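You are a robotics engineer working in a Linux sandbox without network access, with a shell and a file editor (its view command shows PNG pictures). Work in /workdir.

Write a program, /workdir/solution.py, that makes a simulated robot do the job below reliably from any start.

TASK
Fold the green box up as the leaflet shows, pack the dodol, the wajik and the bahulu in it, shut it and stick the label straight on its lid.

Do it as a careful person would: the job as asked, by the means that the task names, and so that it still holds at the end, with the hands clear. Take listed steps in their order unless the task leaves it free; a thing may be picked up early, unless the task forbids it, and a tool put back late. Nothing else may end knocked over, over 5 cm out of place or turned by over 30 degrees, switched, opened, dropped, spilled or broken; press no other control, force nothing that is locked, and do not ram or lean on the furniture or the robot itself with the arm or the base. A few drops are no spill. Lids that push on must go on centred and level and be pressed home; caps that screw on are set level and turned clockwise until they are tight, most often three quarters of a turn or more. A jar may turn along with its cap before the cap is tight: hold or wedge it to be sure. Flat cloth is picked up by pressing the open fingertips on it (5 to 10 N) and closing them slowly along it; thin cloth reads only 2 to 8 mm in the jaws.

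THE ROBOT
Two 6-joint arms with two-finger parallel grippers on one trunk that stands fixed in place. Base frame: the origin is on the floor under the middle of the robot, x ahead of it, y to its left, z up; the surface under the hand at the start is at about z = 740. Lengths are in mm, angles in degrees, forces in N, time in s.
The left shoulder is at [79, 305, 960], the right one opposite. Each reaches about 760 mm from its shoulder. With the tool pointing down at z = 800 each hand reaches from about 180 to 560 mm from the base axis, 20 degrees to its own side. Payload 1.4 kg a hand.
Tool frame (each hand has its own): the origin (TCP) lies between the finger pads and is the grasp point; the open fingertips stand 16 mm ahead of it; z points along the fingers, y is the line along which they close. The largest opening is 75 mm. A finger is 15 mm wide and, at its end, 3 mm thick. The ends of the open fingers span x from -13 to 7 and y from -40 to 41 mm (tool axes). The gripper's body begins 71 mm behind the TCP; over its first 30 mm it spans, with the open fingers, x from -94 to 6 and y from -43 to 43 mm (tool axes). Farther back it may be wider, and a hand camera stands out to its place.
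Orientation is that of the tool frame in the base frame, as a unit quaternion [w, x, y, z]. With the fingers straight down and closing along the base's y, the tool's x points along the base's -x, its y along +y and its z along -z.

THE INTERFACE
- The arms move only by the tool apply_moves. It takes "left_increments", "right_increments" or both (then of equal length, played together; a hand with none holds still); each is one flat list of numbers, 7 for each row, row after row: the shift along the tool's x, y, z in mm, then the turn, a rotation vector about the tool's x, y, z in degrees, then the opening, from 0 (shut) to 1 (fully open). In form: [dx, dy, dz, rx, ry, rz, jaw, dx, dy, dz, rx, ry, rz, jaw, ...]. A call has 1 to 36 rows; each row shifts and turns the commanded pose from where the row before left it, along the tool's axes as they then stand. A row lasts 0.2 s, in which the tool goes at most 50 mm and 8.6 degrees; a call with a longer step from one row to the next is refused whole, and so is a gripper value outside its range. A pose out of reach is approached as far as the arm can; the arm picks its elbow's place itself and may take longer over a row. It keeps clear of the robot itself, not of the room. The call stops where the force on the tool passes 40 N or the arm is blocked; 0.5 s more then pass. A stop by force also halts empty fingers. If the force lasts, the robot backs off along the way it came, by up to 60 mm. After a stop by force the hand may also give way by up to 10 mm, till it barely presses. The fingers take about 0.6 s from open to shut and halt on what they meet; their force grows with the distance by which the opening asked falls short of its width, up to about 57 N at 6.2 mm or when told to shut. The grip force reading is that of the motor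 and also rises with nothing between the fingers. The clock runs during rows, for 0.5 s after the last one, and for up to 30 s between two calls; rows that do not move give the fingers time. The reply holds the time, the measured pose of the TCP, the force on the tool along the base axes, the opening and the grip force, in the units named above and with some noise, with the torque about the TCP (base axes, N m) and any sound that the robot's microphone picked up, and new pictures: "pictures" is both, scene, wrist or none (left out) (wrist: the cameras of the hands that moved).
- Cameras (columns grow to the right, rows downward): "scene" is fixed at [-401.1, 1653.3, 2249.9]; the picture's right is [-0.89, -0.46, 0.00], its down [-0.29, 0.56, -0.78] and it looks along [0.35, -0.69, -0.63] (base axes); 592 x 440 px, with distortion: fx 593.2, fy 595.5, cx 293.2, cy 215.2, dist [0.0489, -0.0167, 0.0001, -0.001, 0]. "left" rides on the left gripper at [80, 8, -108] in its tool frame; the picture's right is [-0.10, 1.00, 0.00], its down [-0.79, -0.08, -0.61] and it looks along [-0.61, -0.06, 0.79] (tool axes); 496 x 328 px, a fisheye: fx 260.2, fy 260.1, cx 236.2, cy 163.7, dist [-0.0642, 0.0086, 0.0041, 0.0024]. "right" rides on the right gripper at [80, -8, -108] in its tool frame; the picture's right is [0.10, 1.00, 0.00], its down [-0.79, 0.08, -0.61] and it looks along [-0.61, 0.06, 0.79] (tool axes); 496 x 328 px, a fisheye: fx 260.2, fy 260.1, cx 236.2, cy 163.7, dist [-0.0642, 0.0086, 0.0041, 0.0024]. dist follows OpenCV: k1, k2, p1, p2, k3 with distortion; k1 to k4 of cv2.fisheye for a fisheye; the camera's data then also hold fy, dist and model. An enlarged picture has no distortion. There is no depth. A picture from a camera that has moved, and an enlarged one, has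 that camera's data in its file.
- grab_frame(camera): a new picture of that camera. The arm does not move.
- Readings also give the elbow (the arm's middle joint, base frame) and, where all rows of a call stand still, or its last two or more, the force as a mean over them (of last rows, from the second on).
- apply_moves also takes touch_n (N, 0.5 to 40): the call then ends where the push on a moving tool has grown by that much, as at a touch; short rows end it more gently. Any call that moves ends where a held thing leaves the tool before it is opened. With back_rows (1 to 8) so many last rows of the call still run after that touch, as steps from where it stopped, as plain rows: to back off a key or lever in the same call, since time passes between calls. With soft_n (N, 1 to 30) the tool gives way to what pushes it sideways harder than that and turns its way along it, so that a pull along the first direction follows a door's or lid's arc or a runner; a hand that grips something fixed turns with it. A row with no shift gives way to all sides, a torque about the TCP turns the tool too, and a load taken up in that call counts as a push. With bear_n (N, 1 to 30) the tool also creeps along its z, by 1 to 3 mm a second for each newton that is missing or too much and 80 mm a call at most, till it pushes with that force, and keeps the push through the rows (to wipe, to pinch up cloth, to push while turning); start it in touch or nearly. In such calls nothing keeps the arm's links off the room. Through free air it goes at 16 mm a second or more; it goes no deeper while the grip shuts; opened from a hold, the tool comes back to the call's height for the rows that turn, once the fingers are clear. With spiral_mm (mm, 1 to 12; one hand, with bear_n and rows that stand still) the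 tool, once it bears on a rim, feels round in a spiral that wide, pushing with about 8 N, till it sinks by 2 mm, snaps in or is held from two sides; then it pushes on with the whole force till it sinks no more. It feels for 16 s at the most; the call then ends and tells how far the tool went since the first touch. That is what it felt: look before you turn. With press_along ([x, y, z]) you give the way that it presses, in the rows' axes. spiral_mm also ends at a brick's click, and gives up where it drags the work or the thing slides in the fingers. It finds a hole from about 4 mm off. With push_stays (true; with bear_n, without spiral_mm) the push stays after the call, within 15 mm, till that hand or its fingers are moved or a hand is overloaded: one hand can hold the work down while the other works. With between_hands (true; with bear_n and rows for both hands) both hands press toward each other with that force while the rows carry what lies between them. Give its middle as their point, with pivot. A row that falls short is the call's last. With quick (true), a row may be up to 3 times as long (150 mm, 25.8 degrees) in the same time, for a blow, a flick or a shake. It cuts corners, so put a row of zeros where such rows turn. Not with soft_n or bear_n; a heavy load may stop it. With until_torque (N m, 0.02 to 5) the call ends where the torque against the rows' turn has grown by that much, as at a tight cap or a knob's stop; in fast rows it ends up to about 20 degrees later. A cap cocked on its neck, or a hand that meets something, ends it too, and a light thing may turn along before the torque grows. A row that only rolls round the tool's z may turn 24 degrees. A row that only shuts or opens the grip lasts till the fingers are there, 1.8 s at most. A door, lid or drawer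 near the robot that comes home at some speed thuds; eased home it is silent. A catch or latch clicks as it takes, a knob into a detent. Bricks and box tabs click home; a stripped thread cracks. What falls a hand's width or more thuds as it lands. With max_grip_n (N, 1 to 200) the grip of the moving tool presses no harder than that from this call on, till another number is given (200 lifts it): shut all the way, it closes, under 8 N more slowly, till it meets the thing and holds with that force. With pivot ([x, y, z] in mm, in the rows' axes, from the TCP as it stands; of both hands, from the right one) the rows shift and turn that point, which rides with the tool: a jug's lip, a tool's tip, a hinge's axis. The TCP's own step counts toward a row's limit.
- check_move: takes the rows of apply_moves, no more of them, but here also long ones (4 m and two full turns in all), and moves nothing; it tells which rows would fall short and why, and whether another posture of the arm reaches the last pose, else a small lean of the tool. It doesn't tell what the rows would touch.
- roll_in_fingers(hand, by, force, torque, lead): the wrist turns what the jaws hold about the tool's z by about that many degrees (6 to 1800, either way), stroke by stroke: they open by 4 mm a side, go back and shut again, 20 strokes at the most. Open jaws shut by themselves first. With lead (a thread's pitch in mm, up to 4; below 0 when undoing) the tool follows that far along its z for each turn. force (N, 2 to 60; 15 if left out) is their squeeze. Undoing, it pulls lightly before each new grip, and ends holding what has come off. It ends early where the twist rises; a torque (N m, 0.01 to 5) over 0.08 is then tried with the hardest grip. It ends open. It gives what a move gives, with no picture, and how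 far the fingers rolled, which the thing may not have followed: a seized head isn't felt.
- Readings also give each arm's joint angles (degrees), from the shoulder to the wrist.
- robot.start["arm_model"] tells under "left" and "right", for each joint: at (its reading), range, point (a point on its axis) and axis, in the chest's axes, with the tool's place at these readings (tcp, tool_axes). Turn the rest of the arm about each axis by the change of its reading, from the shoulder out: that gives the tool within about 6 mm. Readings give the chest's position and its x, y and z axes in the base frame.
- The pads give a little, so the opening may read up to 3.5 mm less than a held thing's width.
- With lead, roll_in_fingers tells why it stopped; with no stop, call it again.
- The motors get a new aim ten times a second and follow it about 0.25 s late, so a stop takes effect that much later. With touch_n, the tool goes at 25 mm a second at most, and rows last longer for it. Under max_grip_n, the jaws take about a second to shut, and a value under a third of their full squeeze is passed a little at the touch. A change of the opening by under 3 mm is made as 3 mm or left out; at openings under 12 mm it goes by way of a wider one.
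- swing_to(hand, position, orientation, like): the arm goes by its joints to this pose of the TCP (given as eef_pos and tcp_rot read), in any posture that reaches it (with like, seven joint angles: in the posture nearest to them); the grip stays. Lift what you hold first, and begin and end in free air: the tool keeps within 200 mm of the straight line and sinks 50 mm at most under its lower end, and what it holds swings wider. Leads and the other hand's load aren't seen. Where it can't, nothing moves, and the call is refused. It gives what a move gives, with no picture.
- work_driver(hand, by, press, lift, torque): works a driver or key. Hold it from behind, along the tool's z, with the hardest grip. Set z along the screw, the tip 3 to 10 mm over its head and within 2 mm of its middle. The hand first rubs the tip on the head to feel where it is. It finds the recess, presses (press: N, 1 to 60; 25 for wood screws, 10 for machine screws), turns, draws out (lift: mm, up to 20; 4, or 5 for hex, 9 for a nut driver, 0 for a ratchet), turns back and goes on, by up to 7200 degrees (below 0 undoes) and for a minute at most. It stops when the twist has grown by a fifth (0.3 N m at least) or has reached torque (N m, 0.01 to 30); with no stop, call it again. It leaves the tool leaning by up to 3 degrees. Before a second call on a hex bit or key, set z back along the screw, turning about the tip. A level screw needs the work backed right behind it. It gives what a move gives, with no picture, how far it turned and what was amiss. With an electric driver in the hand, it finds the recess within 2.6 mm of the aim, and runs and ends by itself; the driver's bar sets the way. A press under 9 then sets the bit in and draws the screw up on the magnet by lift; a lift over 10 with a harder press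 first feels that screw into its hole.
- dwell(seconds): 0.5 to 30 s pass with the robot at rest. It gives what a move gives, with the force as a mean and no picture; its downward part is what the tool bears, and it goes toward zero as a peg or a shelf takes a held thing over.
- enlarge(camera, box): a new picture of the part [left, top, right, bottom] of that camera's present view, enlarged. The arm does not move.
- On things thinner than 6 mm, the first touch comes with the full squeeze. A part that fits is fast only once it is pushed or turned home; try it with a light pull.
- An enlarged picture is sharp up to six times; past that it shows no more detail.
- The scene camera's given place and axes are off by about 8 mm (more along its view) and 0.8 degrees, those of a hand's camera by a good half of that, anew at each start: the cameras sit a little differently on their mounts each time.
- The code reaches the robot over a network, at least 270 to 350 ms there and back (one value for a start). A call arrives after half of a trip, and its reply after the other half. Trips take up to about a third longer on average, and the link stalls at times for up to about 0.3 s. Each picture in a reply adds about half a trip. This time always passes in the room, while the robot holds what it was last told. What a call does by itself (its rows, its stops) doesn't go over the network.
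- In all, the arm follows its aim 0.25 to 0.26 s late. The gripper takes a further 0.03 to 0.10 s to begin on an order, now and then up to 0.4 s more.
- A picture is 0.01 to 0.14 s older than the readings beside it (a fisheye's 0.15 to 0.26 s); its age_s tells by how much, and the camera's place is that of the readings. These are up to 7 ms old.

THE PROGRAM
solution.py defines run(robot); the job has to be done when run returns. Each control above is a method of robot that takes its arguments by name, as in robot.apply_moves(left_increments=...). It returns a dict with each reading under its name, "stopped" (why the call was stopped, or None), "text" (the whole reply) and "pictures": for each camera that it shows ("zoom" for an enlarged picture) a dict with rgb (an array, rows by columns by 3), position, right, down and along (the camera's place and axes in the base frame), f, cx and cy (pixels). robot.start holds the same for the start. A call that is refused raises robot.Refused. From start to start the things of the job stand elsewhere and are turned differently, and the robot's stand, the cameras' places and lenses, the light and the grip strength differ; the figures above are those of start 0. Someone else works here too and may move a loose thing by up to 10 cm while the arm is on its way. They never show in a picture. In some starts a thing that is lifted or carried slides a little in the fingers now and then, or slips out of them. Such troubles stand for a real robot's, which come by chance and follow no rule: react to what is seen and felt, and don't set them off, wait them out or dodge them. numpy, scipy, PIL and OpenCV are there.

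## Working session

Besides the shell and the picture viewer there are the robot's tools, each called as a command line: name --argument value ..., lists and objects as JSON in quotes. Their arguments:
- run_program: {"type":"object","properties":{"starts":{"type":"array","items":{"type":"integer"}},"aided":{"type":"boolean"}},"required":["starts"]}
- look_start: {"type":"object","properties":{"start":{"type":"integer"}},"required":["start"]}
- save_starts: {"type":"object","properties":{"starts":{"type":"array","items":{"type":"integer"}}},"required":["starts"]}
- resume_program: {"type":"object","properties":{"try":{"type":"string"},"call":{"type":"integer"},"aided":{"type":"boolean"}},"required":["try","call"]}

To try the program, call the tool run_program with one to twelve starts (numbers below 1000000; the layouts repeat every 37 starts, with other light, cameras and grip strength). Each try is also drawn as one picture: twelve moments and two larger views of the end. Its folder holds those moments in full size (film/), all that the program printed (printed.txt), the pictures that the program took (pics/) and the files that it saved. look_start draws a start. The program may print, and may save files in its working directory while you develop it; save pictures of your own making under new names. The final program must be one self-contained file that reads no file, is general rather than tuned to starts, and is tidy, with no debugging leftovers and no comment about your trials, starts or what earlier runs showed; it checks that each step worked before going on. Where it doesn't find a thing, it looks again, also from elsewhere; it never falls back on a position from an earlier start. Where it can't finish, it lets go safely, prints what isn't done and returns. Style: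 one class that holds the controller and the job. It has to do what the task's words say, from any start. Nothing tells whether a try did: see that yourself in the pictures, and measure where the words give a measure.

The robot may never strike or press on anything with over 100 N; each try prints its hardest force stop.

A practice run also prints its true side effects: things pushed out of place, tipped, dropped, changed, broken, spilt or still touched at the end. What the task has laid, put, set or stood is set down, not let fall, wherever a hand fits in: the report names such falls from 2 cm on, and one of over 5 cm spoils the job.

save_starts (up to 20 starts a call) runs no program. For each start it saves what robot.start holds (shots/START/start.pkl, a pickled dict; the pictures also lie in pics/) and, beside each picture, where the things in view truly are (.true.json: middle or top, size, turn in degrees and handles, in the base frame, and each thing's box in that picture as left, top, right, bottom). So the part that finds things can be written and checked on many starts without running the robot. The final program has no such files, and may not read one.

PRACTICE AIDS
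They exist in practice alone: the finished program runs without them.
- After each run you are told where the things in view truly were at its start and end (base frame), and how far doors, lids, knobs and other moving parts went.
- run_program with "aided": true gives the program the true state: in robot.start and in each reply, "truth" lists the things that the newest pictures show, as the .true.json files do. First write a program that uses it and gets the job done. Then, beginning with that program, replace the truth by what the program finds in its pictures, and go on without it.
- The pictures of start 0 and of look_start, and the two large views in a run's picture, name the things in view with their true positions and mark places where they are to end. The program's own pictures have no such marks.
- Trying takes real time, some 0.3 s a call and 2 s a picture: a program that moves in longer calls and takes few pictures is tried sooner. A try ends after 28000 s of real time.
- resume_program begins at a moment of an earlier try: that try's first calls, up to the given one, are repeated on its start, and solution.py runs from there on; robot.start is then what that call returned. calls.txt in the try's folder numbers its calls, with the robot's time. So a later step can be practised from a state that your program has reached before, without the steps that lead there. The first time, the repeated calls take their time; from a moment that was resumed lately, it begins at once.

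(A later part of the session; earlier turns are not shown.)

View /workdir/v/m173.png

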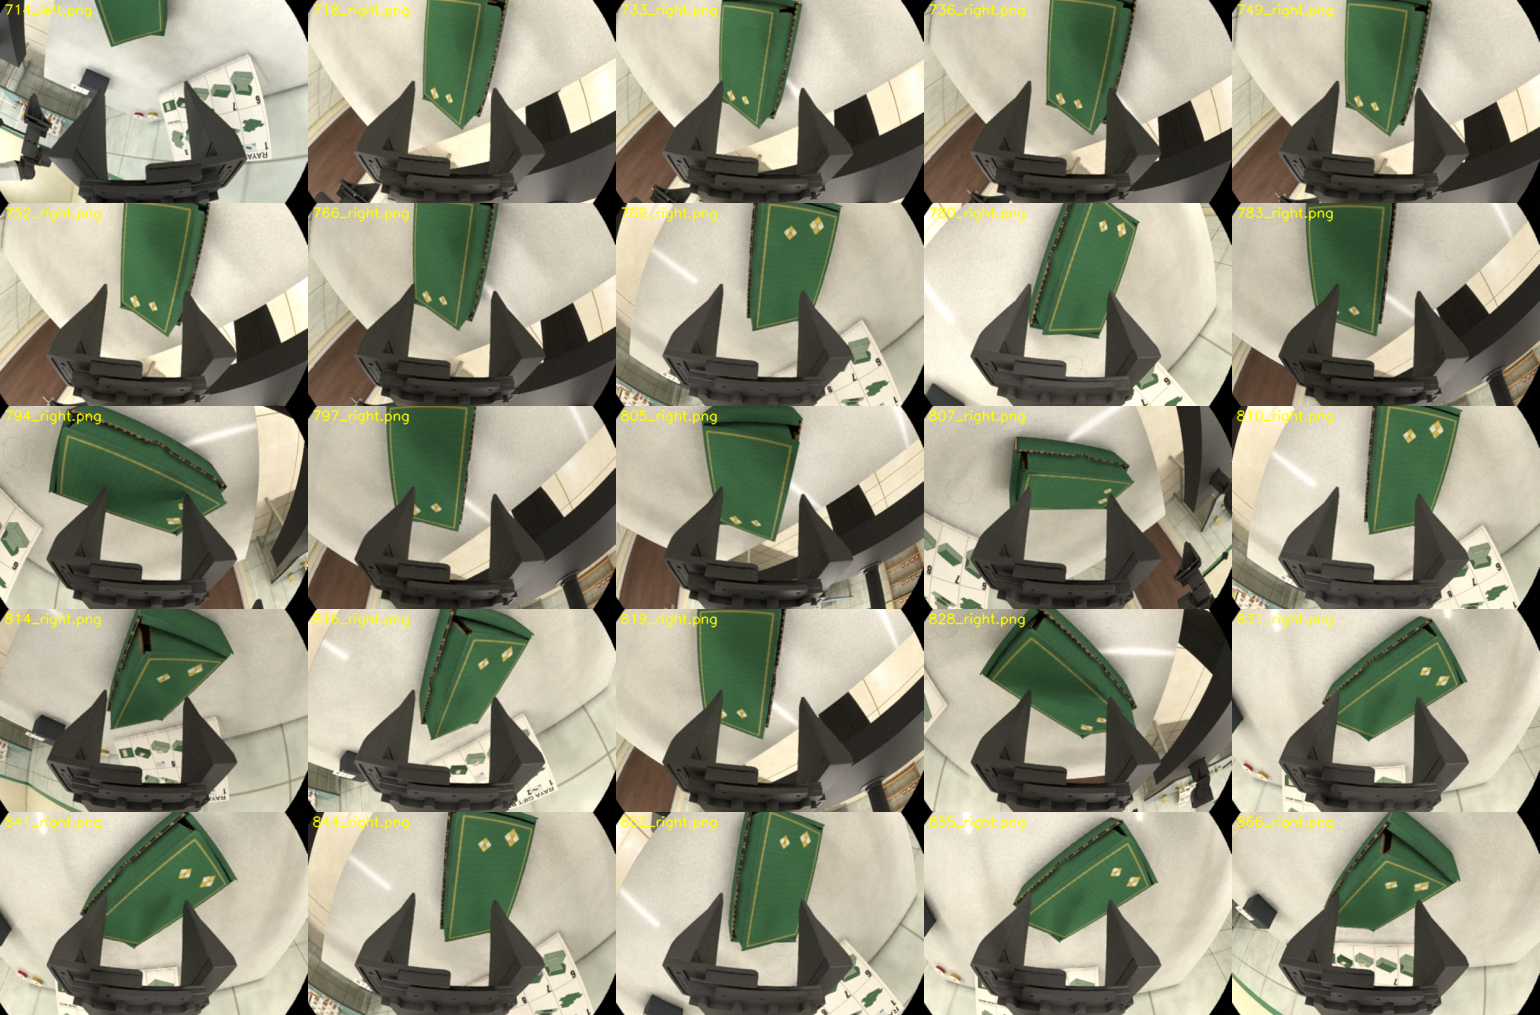

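View /workdir/v/m164.png

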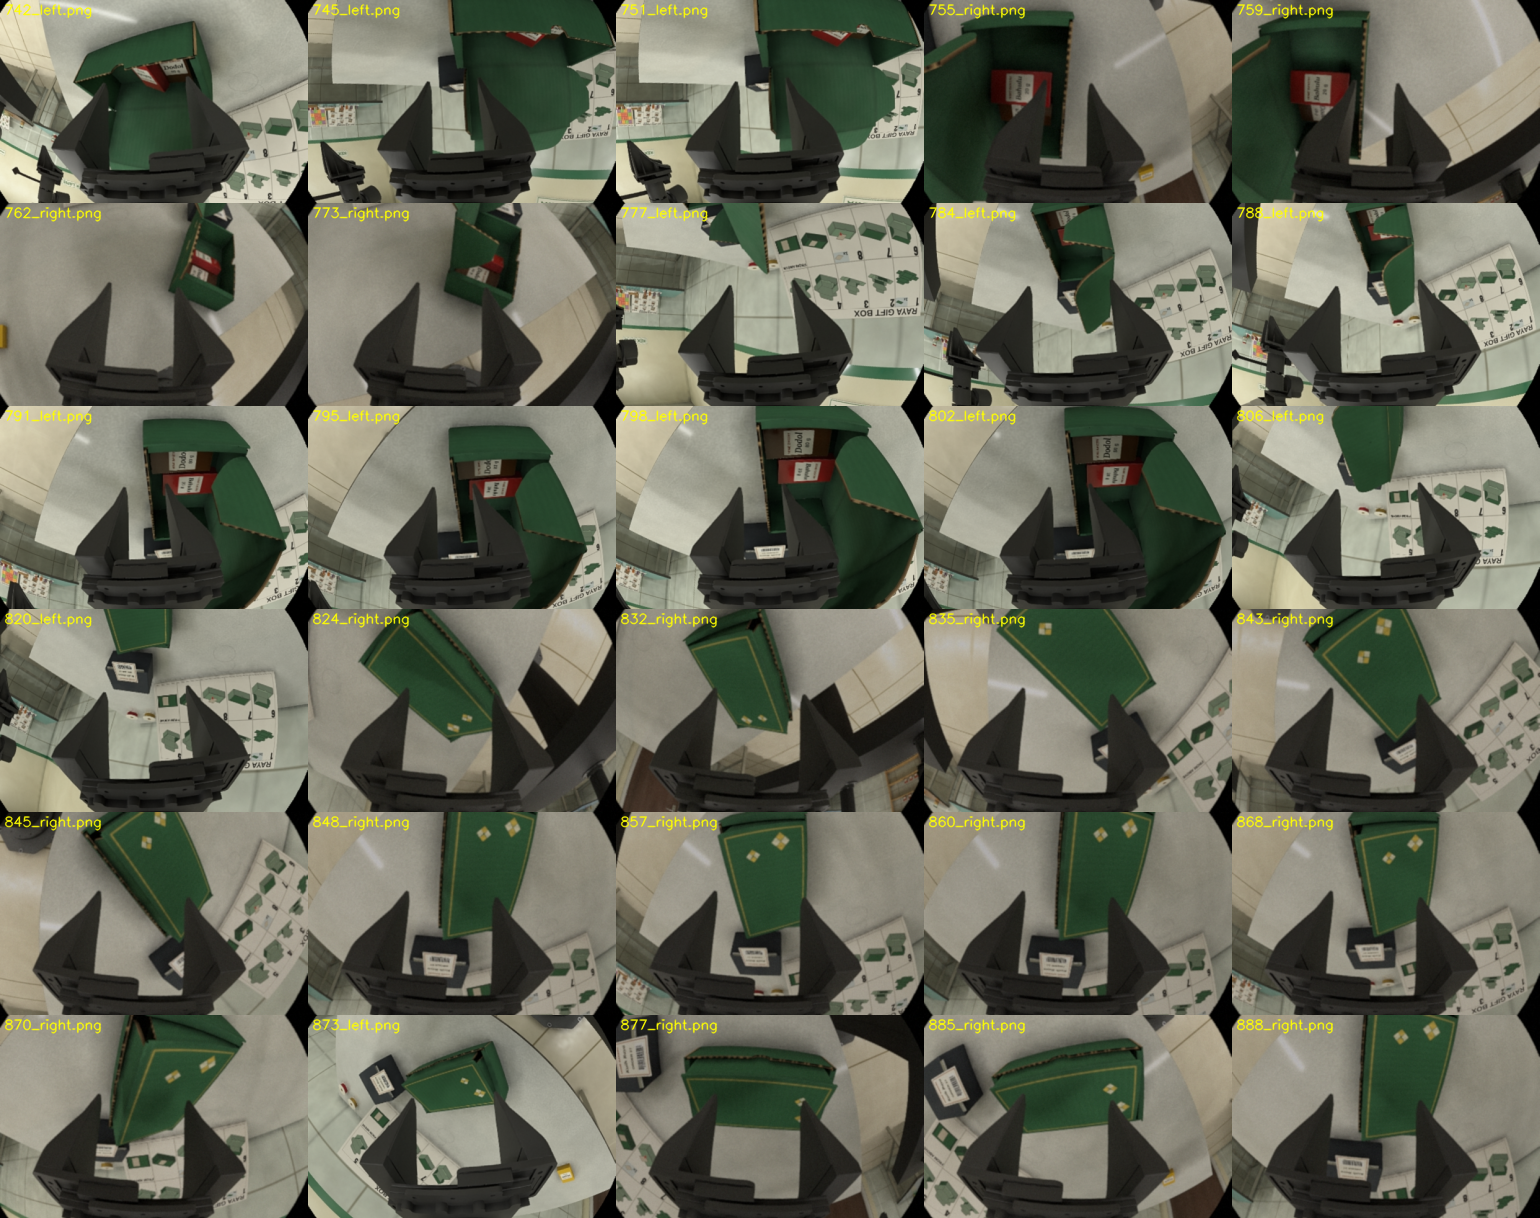

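```bash
cd /workdir && cat src/25_things.py; cat runs/048_start173/pics/663_right.json; python3 mont.py v/m173.png 6 0.62 $(ls runs/048_start173/pics/*.png | tail -74 | head -48)
```

```text
    # ---------------------------------------------------------------- seeing the other things

    def footprints(self, view, mask):
        """For each whole blob of a mask, the rectangle (pose, sides) on which it stands if it is as high as a sweet."""
        eye, whole = self.eye(view), cv2.erode(view.free, np.ones((5, 5), np.uint8), borderValue=0)
        for blob in cv2.findContours(mask, cv2.RETR_EXTERNAL, cv2.CHAIN_APPROX_NONE)[0]:
            ways = rays(view.camera, blob[:, 0]) @ eye[:3, :3].T
            if len(blob) < 50 or ways[:, 2].max() > -0.12 or whole[blob[:, 0, 1], blob[:, 0, 0]].mean() < 0.95:
                continue
            area, cut = cv2.intersectConvexConvex(*(
                cv2.convexHull(np.float32(eye[:2, 3] + ways[:, :2] / ways[:, 2:] * (TABLE + z - eye[2, 3]))) for z in (0, SWEET[2])))
            if area > 500:
                middle, sides, yaw = cv2.minAreaRect(cut)
                yield planar(*middle, yaw + 90 * (sides[0] > sides[1])), np.sort(sides)

    def wrappers(self, view):
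        """For each sweet, the pixels that have the colour of its wrapper."""
        red, green, blue = np.moveaxis(view.rgb / self.arms[view.hand].white, -1, 0)
        warm, hue = (red - blue > 0.26 * red + 0.02) & (red > green), (green - blue) / np.maximum(red - blue, 1e-3)
        return {name: warm & (hue > low) & (hue < high) for name, (low, high) in SWEETS.items()}

    def notice(self, view):
        """Notes the sweets that a view shows whole, or in part if they are in the box. Returns their poses."""
        found = {}
        for name, mask in self.wrappers(view).items():
            mask = cv2.morphologyEx(np.uint8(mask) * view.free, cv2.MORPH_OPEN, np.ones((2, 2), np.uint8))
            options = []
            for place, sides in self.footprints(view, cv2.morphologyEx(mask, cv2.MORPH_CLOSE, np.ones((7, 7), np.uint8))):
                far = norm(place[:3, 3] - self.eye(view)[:3, 3])
                off = abs(sides - SWEET[:2]).max() / (4.2 + 0.012 * far)
                if off < 1 + 2 * self.in_tray(place) and far < 700 and self.table_edge < place[0, 3] < self.table_edge + 620:
                    options.append((off, far, place))
            if not options:
                continue
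            off, far, place = min(options, key=lambda option: option[0])
            if name in self.packed and self.in_tray(place):
                kept = self.box @ self.packed[name] @ shift(0, 0, -2 * HALF_CARD)
                place = kept if off > 1 or norm((kept - place)[:2, 3]) < 10 else place
            found[name], (old_far, old) = place, self.things.get(name, (999, np.eye(4)))
            news = far < max(old_far, 330) or norm(old[:3, 3] - place[:3, 3]) > 0.04 * far
            if self.in_tray(place) or (news and name not in self.packed):
                self.note(name, place, far)
        return found

    def spot_label(self, view, middle, reach, on_lid=False):
        """The pose of the light label within reach of a point: on the dark lid, or standing out from the dark feeder."""
        red, eye = view.rgb[..., 0] / np.percentile(view.rgb[..., 0], 90), self.eye(view)
        light = np.where(view.free & (on_lid | (view.green < 0.2 * view.light + 3)), red, np.nan)

        def shades(places, points):
            frames = inv(eye) @ planar(*places.T, middle[2])
            return sample(light, project(view.camera, carry(frames, np.c_[points, 0 * points[:, 0]])))

        def share(hits, values):
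            return hits.sum(1) / (hits.shape[1] - 0.5 * np.isnan(values).sum(1))

        def match(places):
            paper, ground = shades(places, np.transpose(choices((-21, 0, 21), (-5, 10, 22, 33)))), shades(places, dark)
            around = shades(places, beyond)
            hidden = (carry(inv(planar(*places.T)), eye[:3, 3])[:, :2] - (0, 44)) @ np.sign(np.fix((beyond - (0, 44)) / 70)).T > 50
            below = eye[0, 3] + (carry(planar(*places.T), np.c_[beyond, 0 * beyond[:, 0]])[..., 0] - eye[0, 3]) * (eye[2, 3] - TABLE) / (eye[2, 3] - middle[2])
            around = np.where(hidden | (below < max(self.table_edge, PLATE[1][0] + 25) + 10) | on_lid, np.nan, around)
            return share(paper > 0.6, paper) * share(ground < 0.55, ground) ** 2 * (1 - (around < 0.45).sum(1) / 6).clip(0)

        dark = np.transpose(choices((-46, -40, 40, 46), (2, 22, 44)))
        dark = np.vstack([dark, -dark] if on_lid else [dark, np.transpose(choices((-44, -15, 15, 44), (52, 70, 86)))])
        beyond = np.array([(x, y) for x in (-76, 76) for y in (5, 30, 58, 85)] + [(x, y) for x in (-44, -14, 14, 44) for y in (-56, 118)])
        places = np.stack(choices(*(np.arange(-reach, reach, 10.0) + v for v in middle[:2]), [0]), -1)
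        places = places[(places[:, 0] > self.table_edge + 40) & (norm(places[:, :2] - eye[:2, 3]) < 1.8 * (eye[2, 3] - middle[2]))]
        ring = np.c_[cos(np.arange(0, 360, 30)), sin(np.arange(0, 360, 30))]
        places = places[((shades(places, 20 * ring) > 0.6).sum(1) > 6) & ((shades(places, 56 * ring) < 0.55).sum(1) > 3)]
        if not len(places):
            return None
        places = (places[:, None] + np.outer(np.arange(0, 360, 15), Z)).reshape(-1, 3)
        places = places[np.argsort(-match(places))[:8]]
        rim = np.array([(1, -1), (1, 1), (-1, 1), (-1, -1), (1, -1)]) * LABEL / 2
        points, ways = dotted(rim if on_lid else np.maximum(rim[:4], (-99, -6)), 5)
        for size in (6, 4, 3, 2, 1, 0.6, 0.4):
            places = np.vstack([places, np.repeat(places, 60, 0) + self.random.normal(0, size, (60 * len(places), 3))])
            inner, outer = (shades(places, points + ways[:, ::-1] * (d, -d)) for d in (-min(size, 1) - 0.6, size + 0.8))
            places = places[np.argsort(-np.nan_to_num(inner - outer).mean(1) - match(places) * min(size / 2, 1))[:8]]
        return planar(*places[0], middle[2]) if match(places[:1])[0] > 0.75 else None

    def seek_label(self):
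        """Finds the label on its feeder and looks at it from close by."""
        for attempt in range(20):
            place = self.things.get("label", (0, None))[1]
            if place is not None and attempt % 5 < 4:
                view = self.view_of("right", place, np.r_[LABEL + 30, 0], (190, 260))
            else:
                place = planar(self.table_edge + self.random.uniform(80, 380), self.random.uniform(-480, -200), 0)
                view = self.view_of("right", place, np.array([200, 200, 0]), (340, 430))
            if view and self.note_label(view) < 300 and norm(six(inv(place) @ self.things["label"][1]) * (3, 3, 3, 1, 1, 1)) < 9:
                return
        raise Snag("the label can't be found")

    def note_label(self, view):
        """Notes the label and its feeder if a view shows them. Returns how far from the camera they are."""
        place = self.spot_label(view, (self.table_edge + 300, -350, TABLE + FEEDER[2]), 330)
        if place is None:
            return 999
        self.note("label", place)
        self.note("feeder", place @ shift(0, 40, -FEEDER[2]))
        return norm(place[:3, 3] - self.eye(view)[:3, 3])

    def in_tray(self, place):
        return self.angles["left outer"] > 60 and (abs(carry(inv(self.box), place[:3, 3])[:2]) < (80, 40)).all()

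    def note(self, name, place, far=999):
        """Keeps a thing's pose, and from how far it was seen. A sweet may be in the box; with no pose it is in the hand."""
        for known in (self.things, self.obstacles, self.packed):
            known.pop(name, None)
        if place is None:
            return
        if name in SWEETS and self.in_tray(place):
            self.packed[name] = shift(0, 0, 2 * HALF_CARD) @ inv(self.box) @ place
        else:
            self.things[name] = far, place
            self.obstacles[name] = block(place, {"feeder": FEEDER + 4, "label": np.r_[LABEL, 1]}.get(name, SWEET))

    def view_of(self, h, place, size, far):
        """Takes a hand's camera to where it sees a block whole, as nearly from above as it can."""
        goals, ways = self.vantages(h, place[:3, 3], far, 1500, 42, 0.38)
        corners = carry(inv(self.box) @ place, np.transpose(choices((-0.6, 0, 0.6), (-0.6, 0, 0.6), (0, 1))) * size)
        eyes = goals @ self.arms[h].mount
        ways += 400 * (1 - unit(eyes[:, :3, 3] - place[:3, 3])[:, 2]) + self.random.uniform(0, 40, len(ways))
        near, poses = np.argsort(ways)[:70], list(self.folded().values())
        unseen = np.array([1 - self.in_sight(h, goals[k], corners, poses).mean() for k in near])
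        for k in near[np.argsort(ways[near] + 1500 * unseen)[:4]]:
            with suppress(Snag):
                self.reach(h, goals[k], OPEN)
                return self.shoot(h)
        return None

    def view_inside(self):
        """A view of the inside of the tray. The box's place is taken anew from it."""
        view = self.view_of("left", self.box @ shift(0, 0, 21), np.array([130, 76, 0]), (215, 290))
        if view and self.look("left", view):
            view.found = self.notice(view)
        return view

    def seek(self, name):
        """Looks at a sweet from close by. If it isn't there, looks in the box and all over the table."""
        spots = [(x, y) for y in (320, 120, 480, -100) for x in (self.table_edge + 130, self.table_edge + 340)]
        for attempt in range(24):
            if name in self.things and attempt % 3 < 2:
                place = self.things[name][1]
                view = self.view_of("left" if place[1, 3] > -60 else "right", place, SWEET, (210, 290))
            elif self.angles["left outer"] > 60 and attempt % 6 in (0, 2):
                view = self.view_inside()
            else:
                spots.append(spots.pop(0))
                view = self.view_of("left", planar(*spots[-1], 0), np.array([200, 200, 0]), (340, 430))
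            if view and name in view.found and norm(self.eye(view)[:3, 3] - view.found[name][:3, 3]) < 380:
                return self.note(name, view.found[name], 300)
        raise Snag(f"the {name} can't be found")

    def find_table_edge(self, views):
        """The x of the table's near edge: where most views show the plain top ending, on the way to the robot."""
        floor = carry(self.box, np.c_[self.panels["floor"].outline, np.zeros(4)])
        xs, votes = np.arange(min(floor[:, 0].min(), 330) + 50, 90, -2), 0
        for view in views:
            eye = self.eye(view)
            past_plate = (xs + np.outer((PLATE[0][2] - TABLE, PLATE[1][2] - TABLE), eye[0, 3] - xs) / (eye[2, 3] - TABLE)).min(0)
            local = carry(inv(eye), np.stack(np.meshgrid(xs, np.arange(-400.0, 400, 8), [TABLE]), -1)[:, :, 0])
            pixels = project(view.camera, local).astype(np.float32)
            rgb, free = (cv2.remap(image, pixels[..., 0], pixels[..., 1], cv2.INTER_LINEAR)
                         for image in (view.rgb / self.arms[view.hand].white, view.free))
            free = (free > 0) & (unit(local)[..., 2] > 0.55) & (past_plate > PLATE[1][0] + 18)
            steps = norm(cv2.blur(rgb[:, 3:] - rgb[:, :-3], (1, 3)))
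            plain = (free & (rgb.min(-1) > np.maximum(0.8 * rgb.max(-1), 0.4)))[:, :-3] & (steps < 0.07)
            run = np.lib.stride_tricks.sliding_window_view(plain[:, :-4], 10, 1).all(-1)
            coloured = rgb.min(-1) < 0.65 * rgb.max(-1) - 0.03
            votes = votes + (run & (steps[:, 12:-1] > 0.12) & (free & ~coloured)[:, 16:]).sum(0)
        votes = np.convolve(votes, np.ones(5), "same")
        edge = xs[13 + votes.argmax()]
        return edge if votes.max() > 130 else min(edge, xs[0] - 50, PLATE[1][0] + 15)
{"position": [409.5, -201.4, 1040.6], "right": [0.9773, 0.2095, 0.0338], "down": [0.2121, -0.9583, -0.1917], "along": [-0.0077, 0.1945, -0.9809], "f": 260.2, "cx": 236.2, "cy": 163.7, "fy": 260.1, "dist": [-0.0642, 0.0086, 0.0041, 0.0024], "model": "fisheye", "age_s": 0.197}
```

View /workdir/v/m173.png

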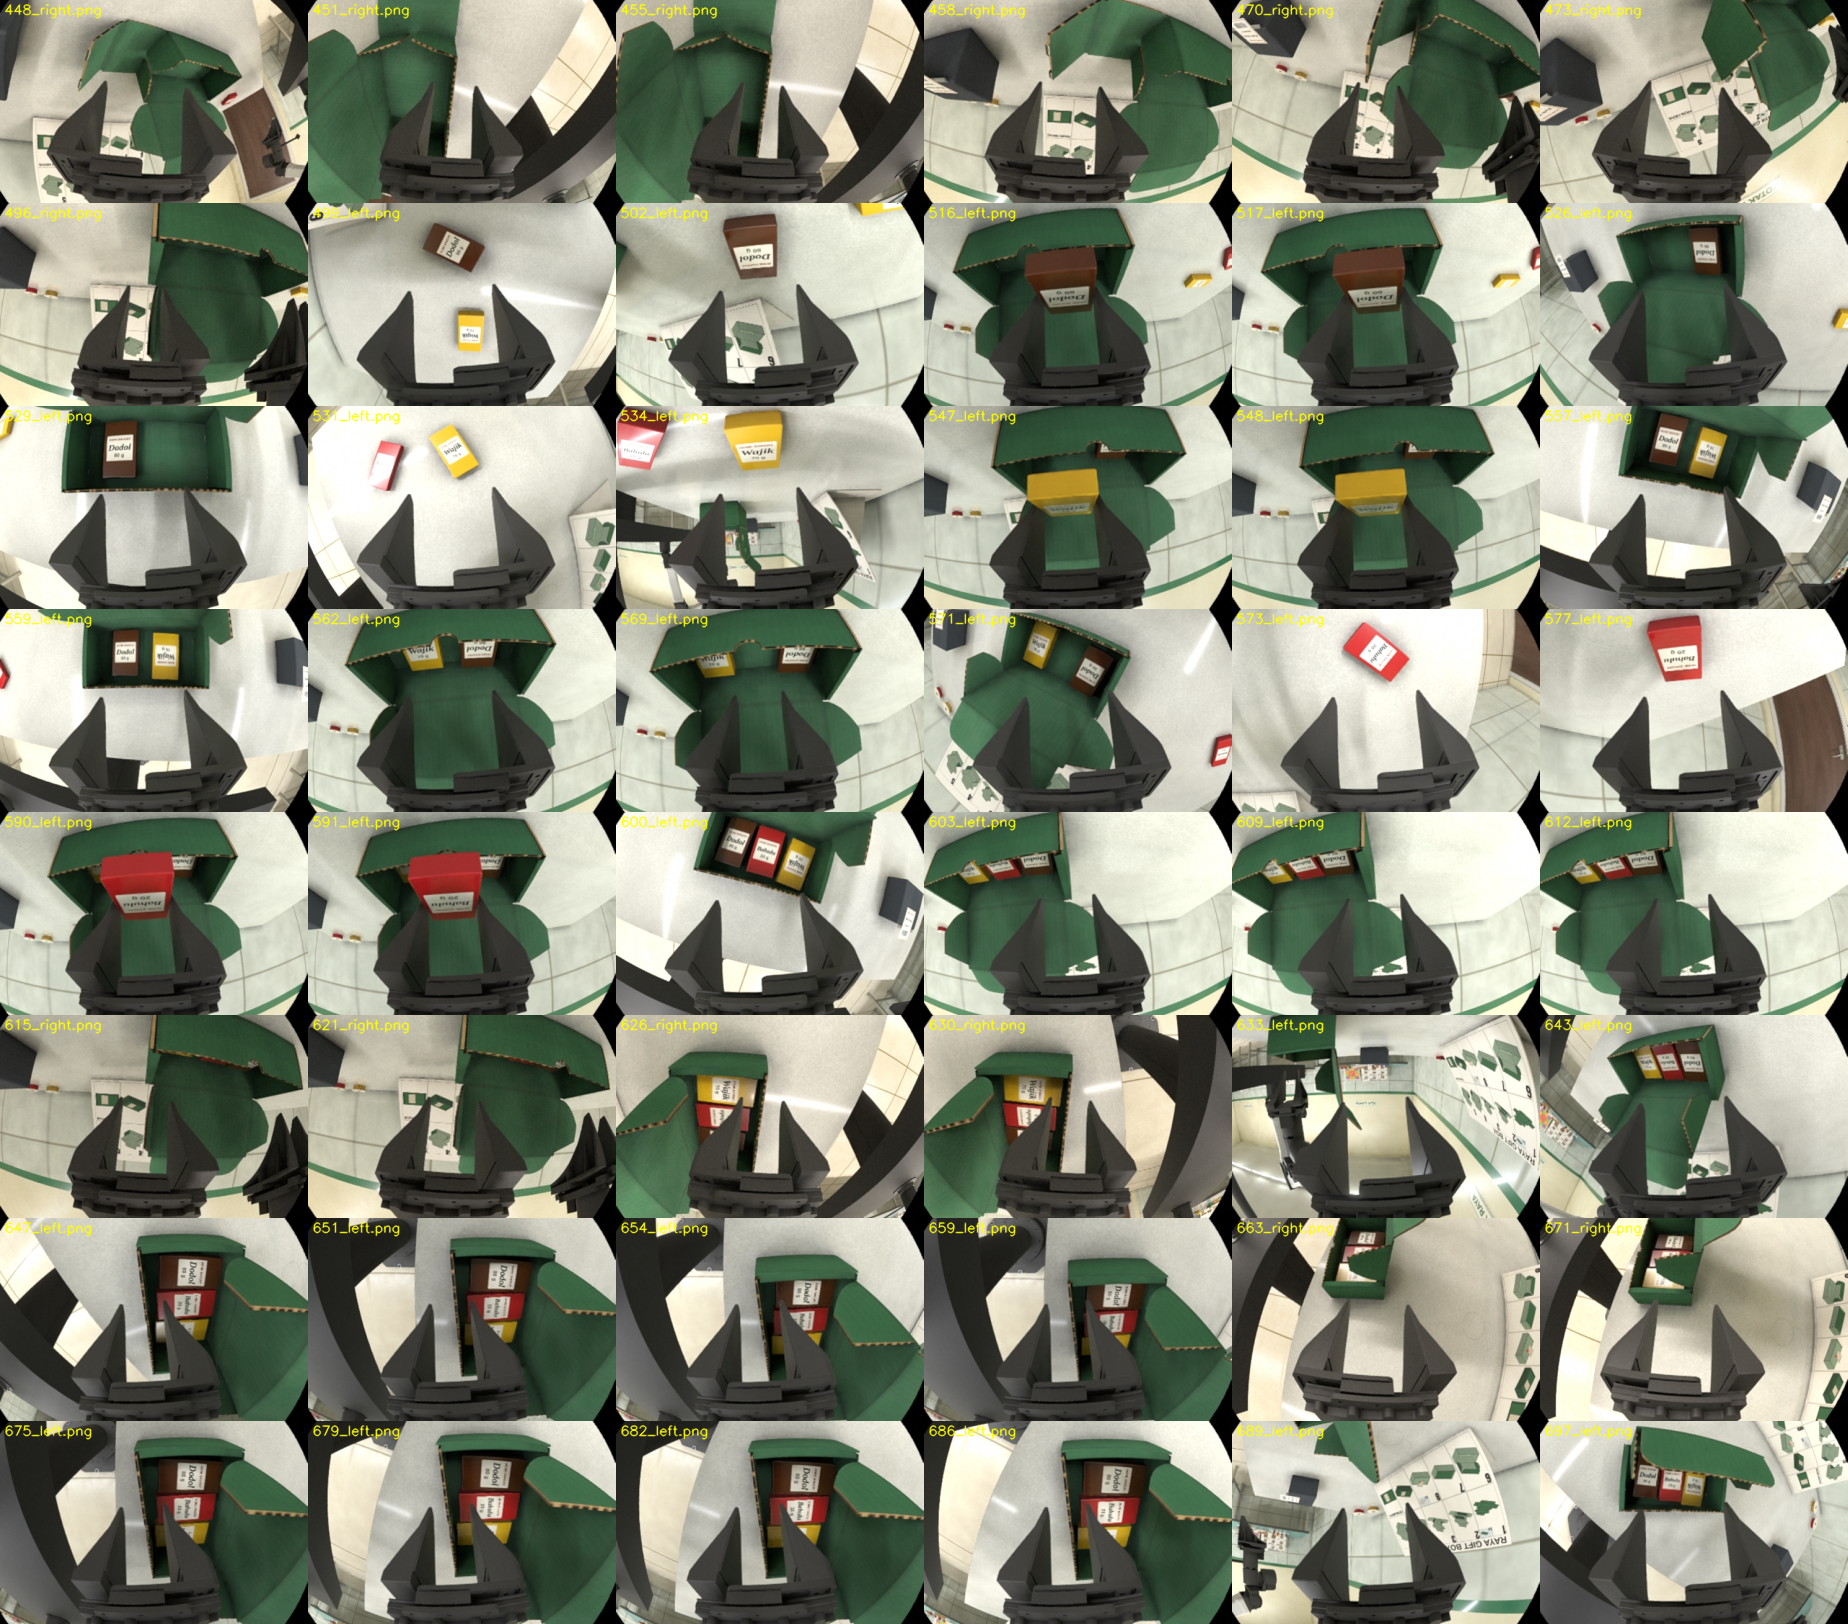

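```bash
cd /workdir && ls && cmp solution.py /tmp/final048.py && echo same && wc -l solution.py src/* && cat mk.sh
```

```text
an1.py
an10.py
an11.py
an12.py
an2.py
an20.py
an21.py
an22.py
an23.py
an24.py
an25.py
an26.py
an27.py
an28.py
an29.py
an3.py
an30.py
an31.py
an32.py
an4.py
an40.py
an41.py
an47.py
an48.py
an49.py
an5.py
an50.py
an6.py
an7.py
an8.py
an9.py
an9.txt
bgdry.sh
blk.py
cal9.pkl
ck.sh
ckl.py
cl.sh
diag.py
dr.sh
dry.py
e1.py
e10.py
e11.py
e2.py
e3.py
e4.py
e5.py
e50.py
e51.py
e52.py
e53.py
e6.py
e60.py
e61.py
e62.py
e63.py
e7.py
e70.py
e71.py
e72.py
e73.py
e8.py
e80.py
e81.py
e9.py
ed.py
ex
feas.py
fl.sh
lay.py
lib0.py
lib1.py
m1.py
m2.py
m3.py
m4.py
m5.py
m6.py
m6b.py
m7.py
m8.py
many.sh
maps.py
maps2.py
mk.sh
mont.py
pics
pst.py
runs
sh.sh
shl.sh
shots
sim
sm.sh
smoke.py
solution.py
sq.sh
src
src_027
src_040
src_042
src_044
src_045
src_046
src_047
src_048
src_old026
src_pre_e2
st.sh
start0
stat.py
t1.py
t2.py
t3.py
t4.py
t5.py
t50.py
t51.py
t52.py
t53.py
t54.py
t55.py
t6.py
t7.py
t75.py
t8.py
t85.py
t86.py
t90.py
t91.py
t92.py
t93.py
tl.sh
v
vis0.py
vw.py
why.py
same
  2906 solution.py
   158 src/00_head.py
   126 src/01_const.py
   314 src/10_arm.py
   181 src/15_room.py
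   459 src/20_vision.py
   178 src/25_things.py
   323 src/30_plan.py
   510 src/40_fold.py
   587 src/50_pack.py
    66 src/60_work.py
     4 src/99_run.py
  5812 total
#!/bin/bash
# mk.sh [experiment]: builds solution.py
cd /workdir
if [ -z "$1" ]; then cat src/*.py > solution.py; elif [ $1 = x2 ]; then cat src/[0-8]*.py ex/dev.py ex/x2.py ex/res.py > solution.py; else cat src/[0-8]*.py ex/dev.py ex/x2.py ex/res.py ex/$1.py > solution.py; fi
python3 -m pyflakes solution.py 2>/dev/null; python3 -c "import ast;ast.parse(open('solution.py').read())"
```

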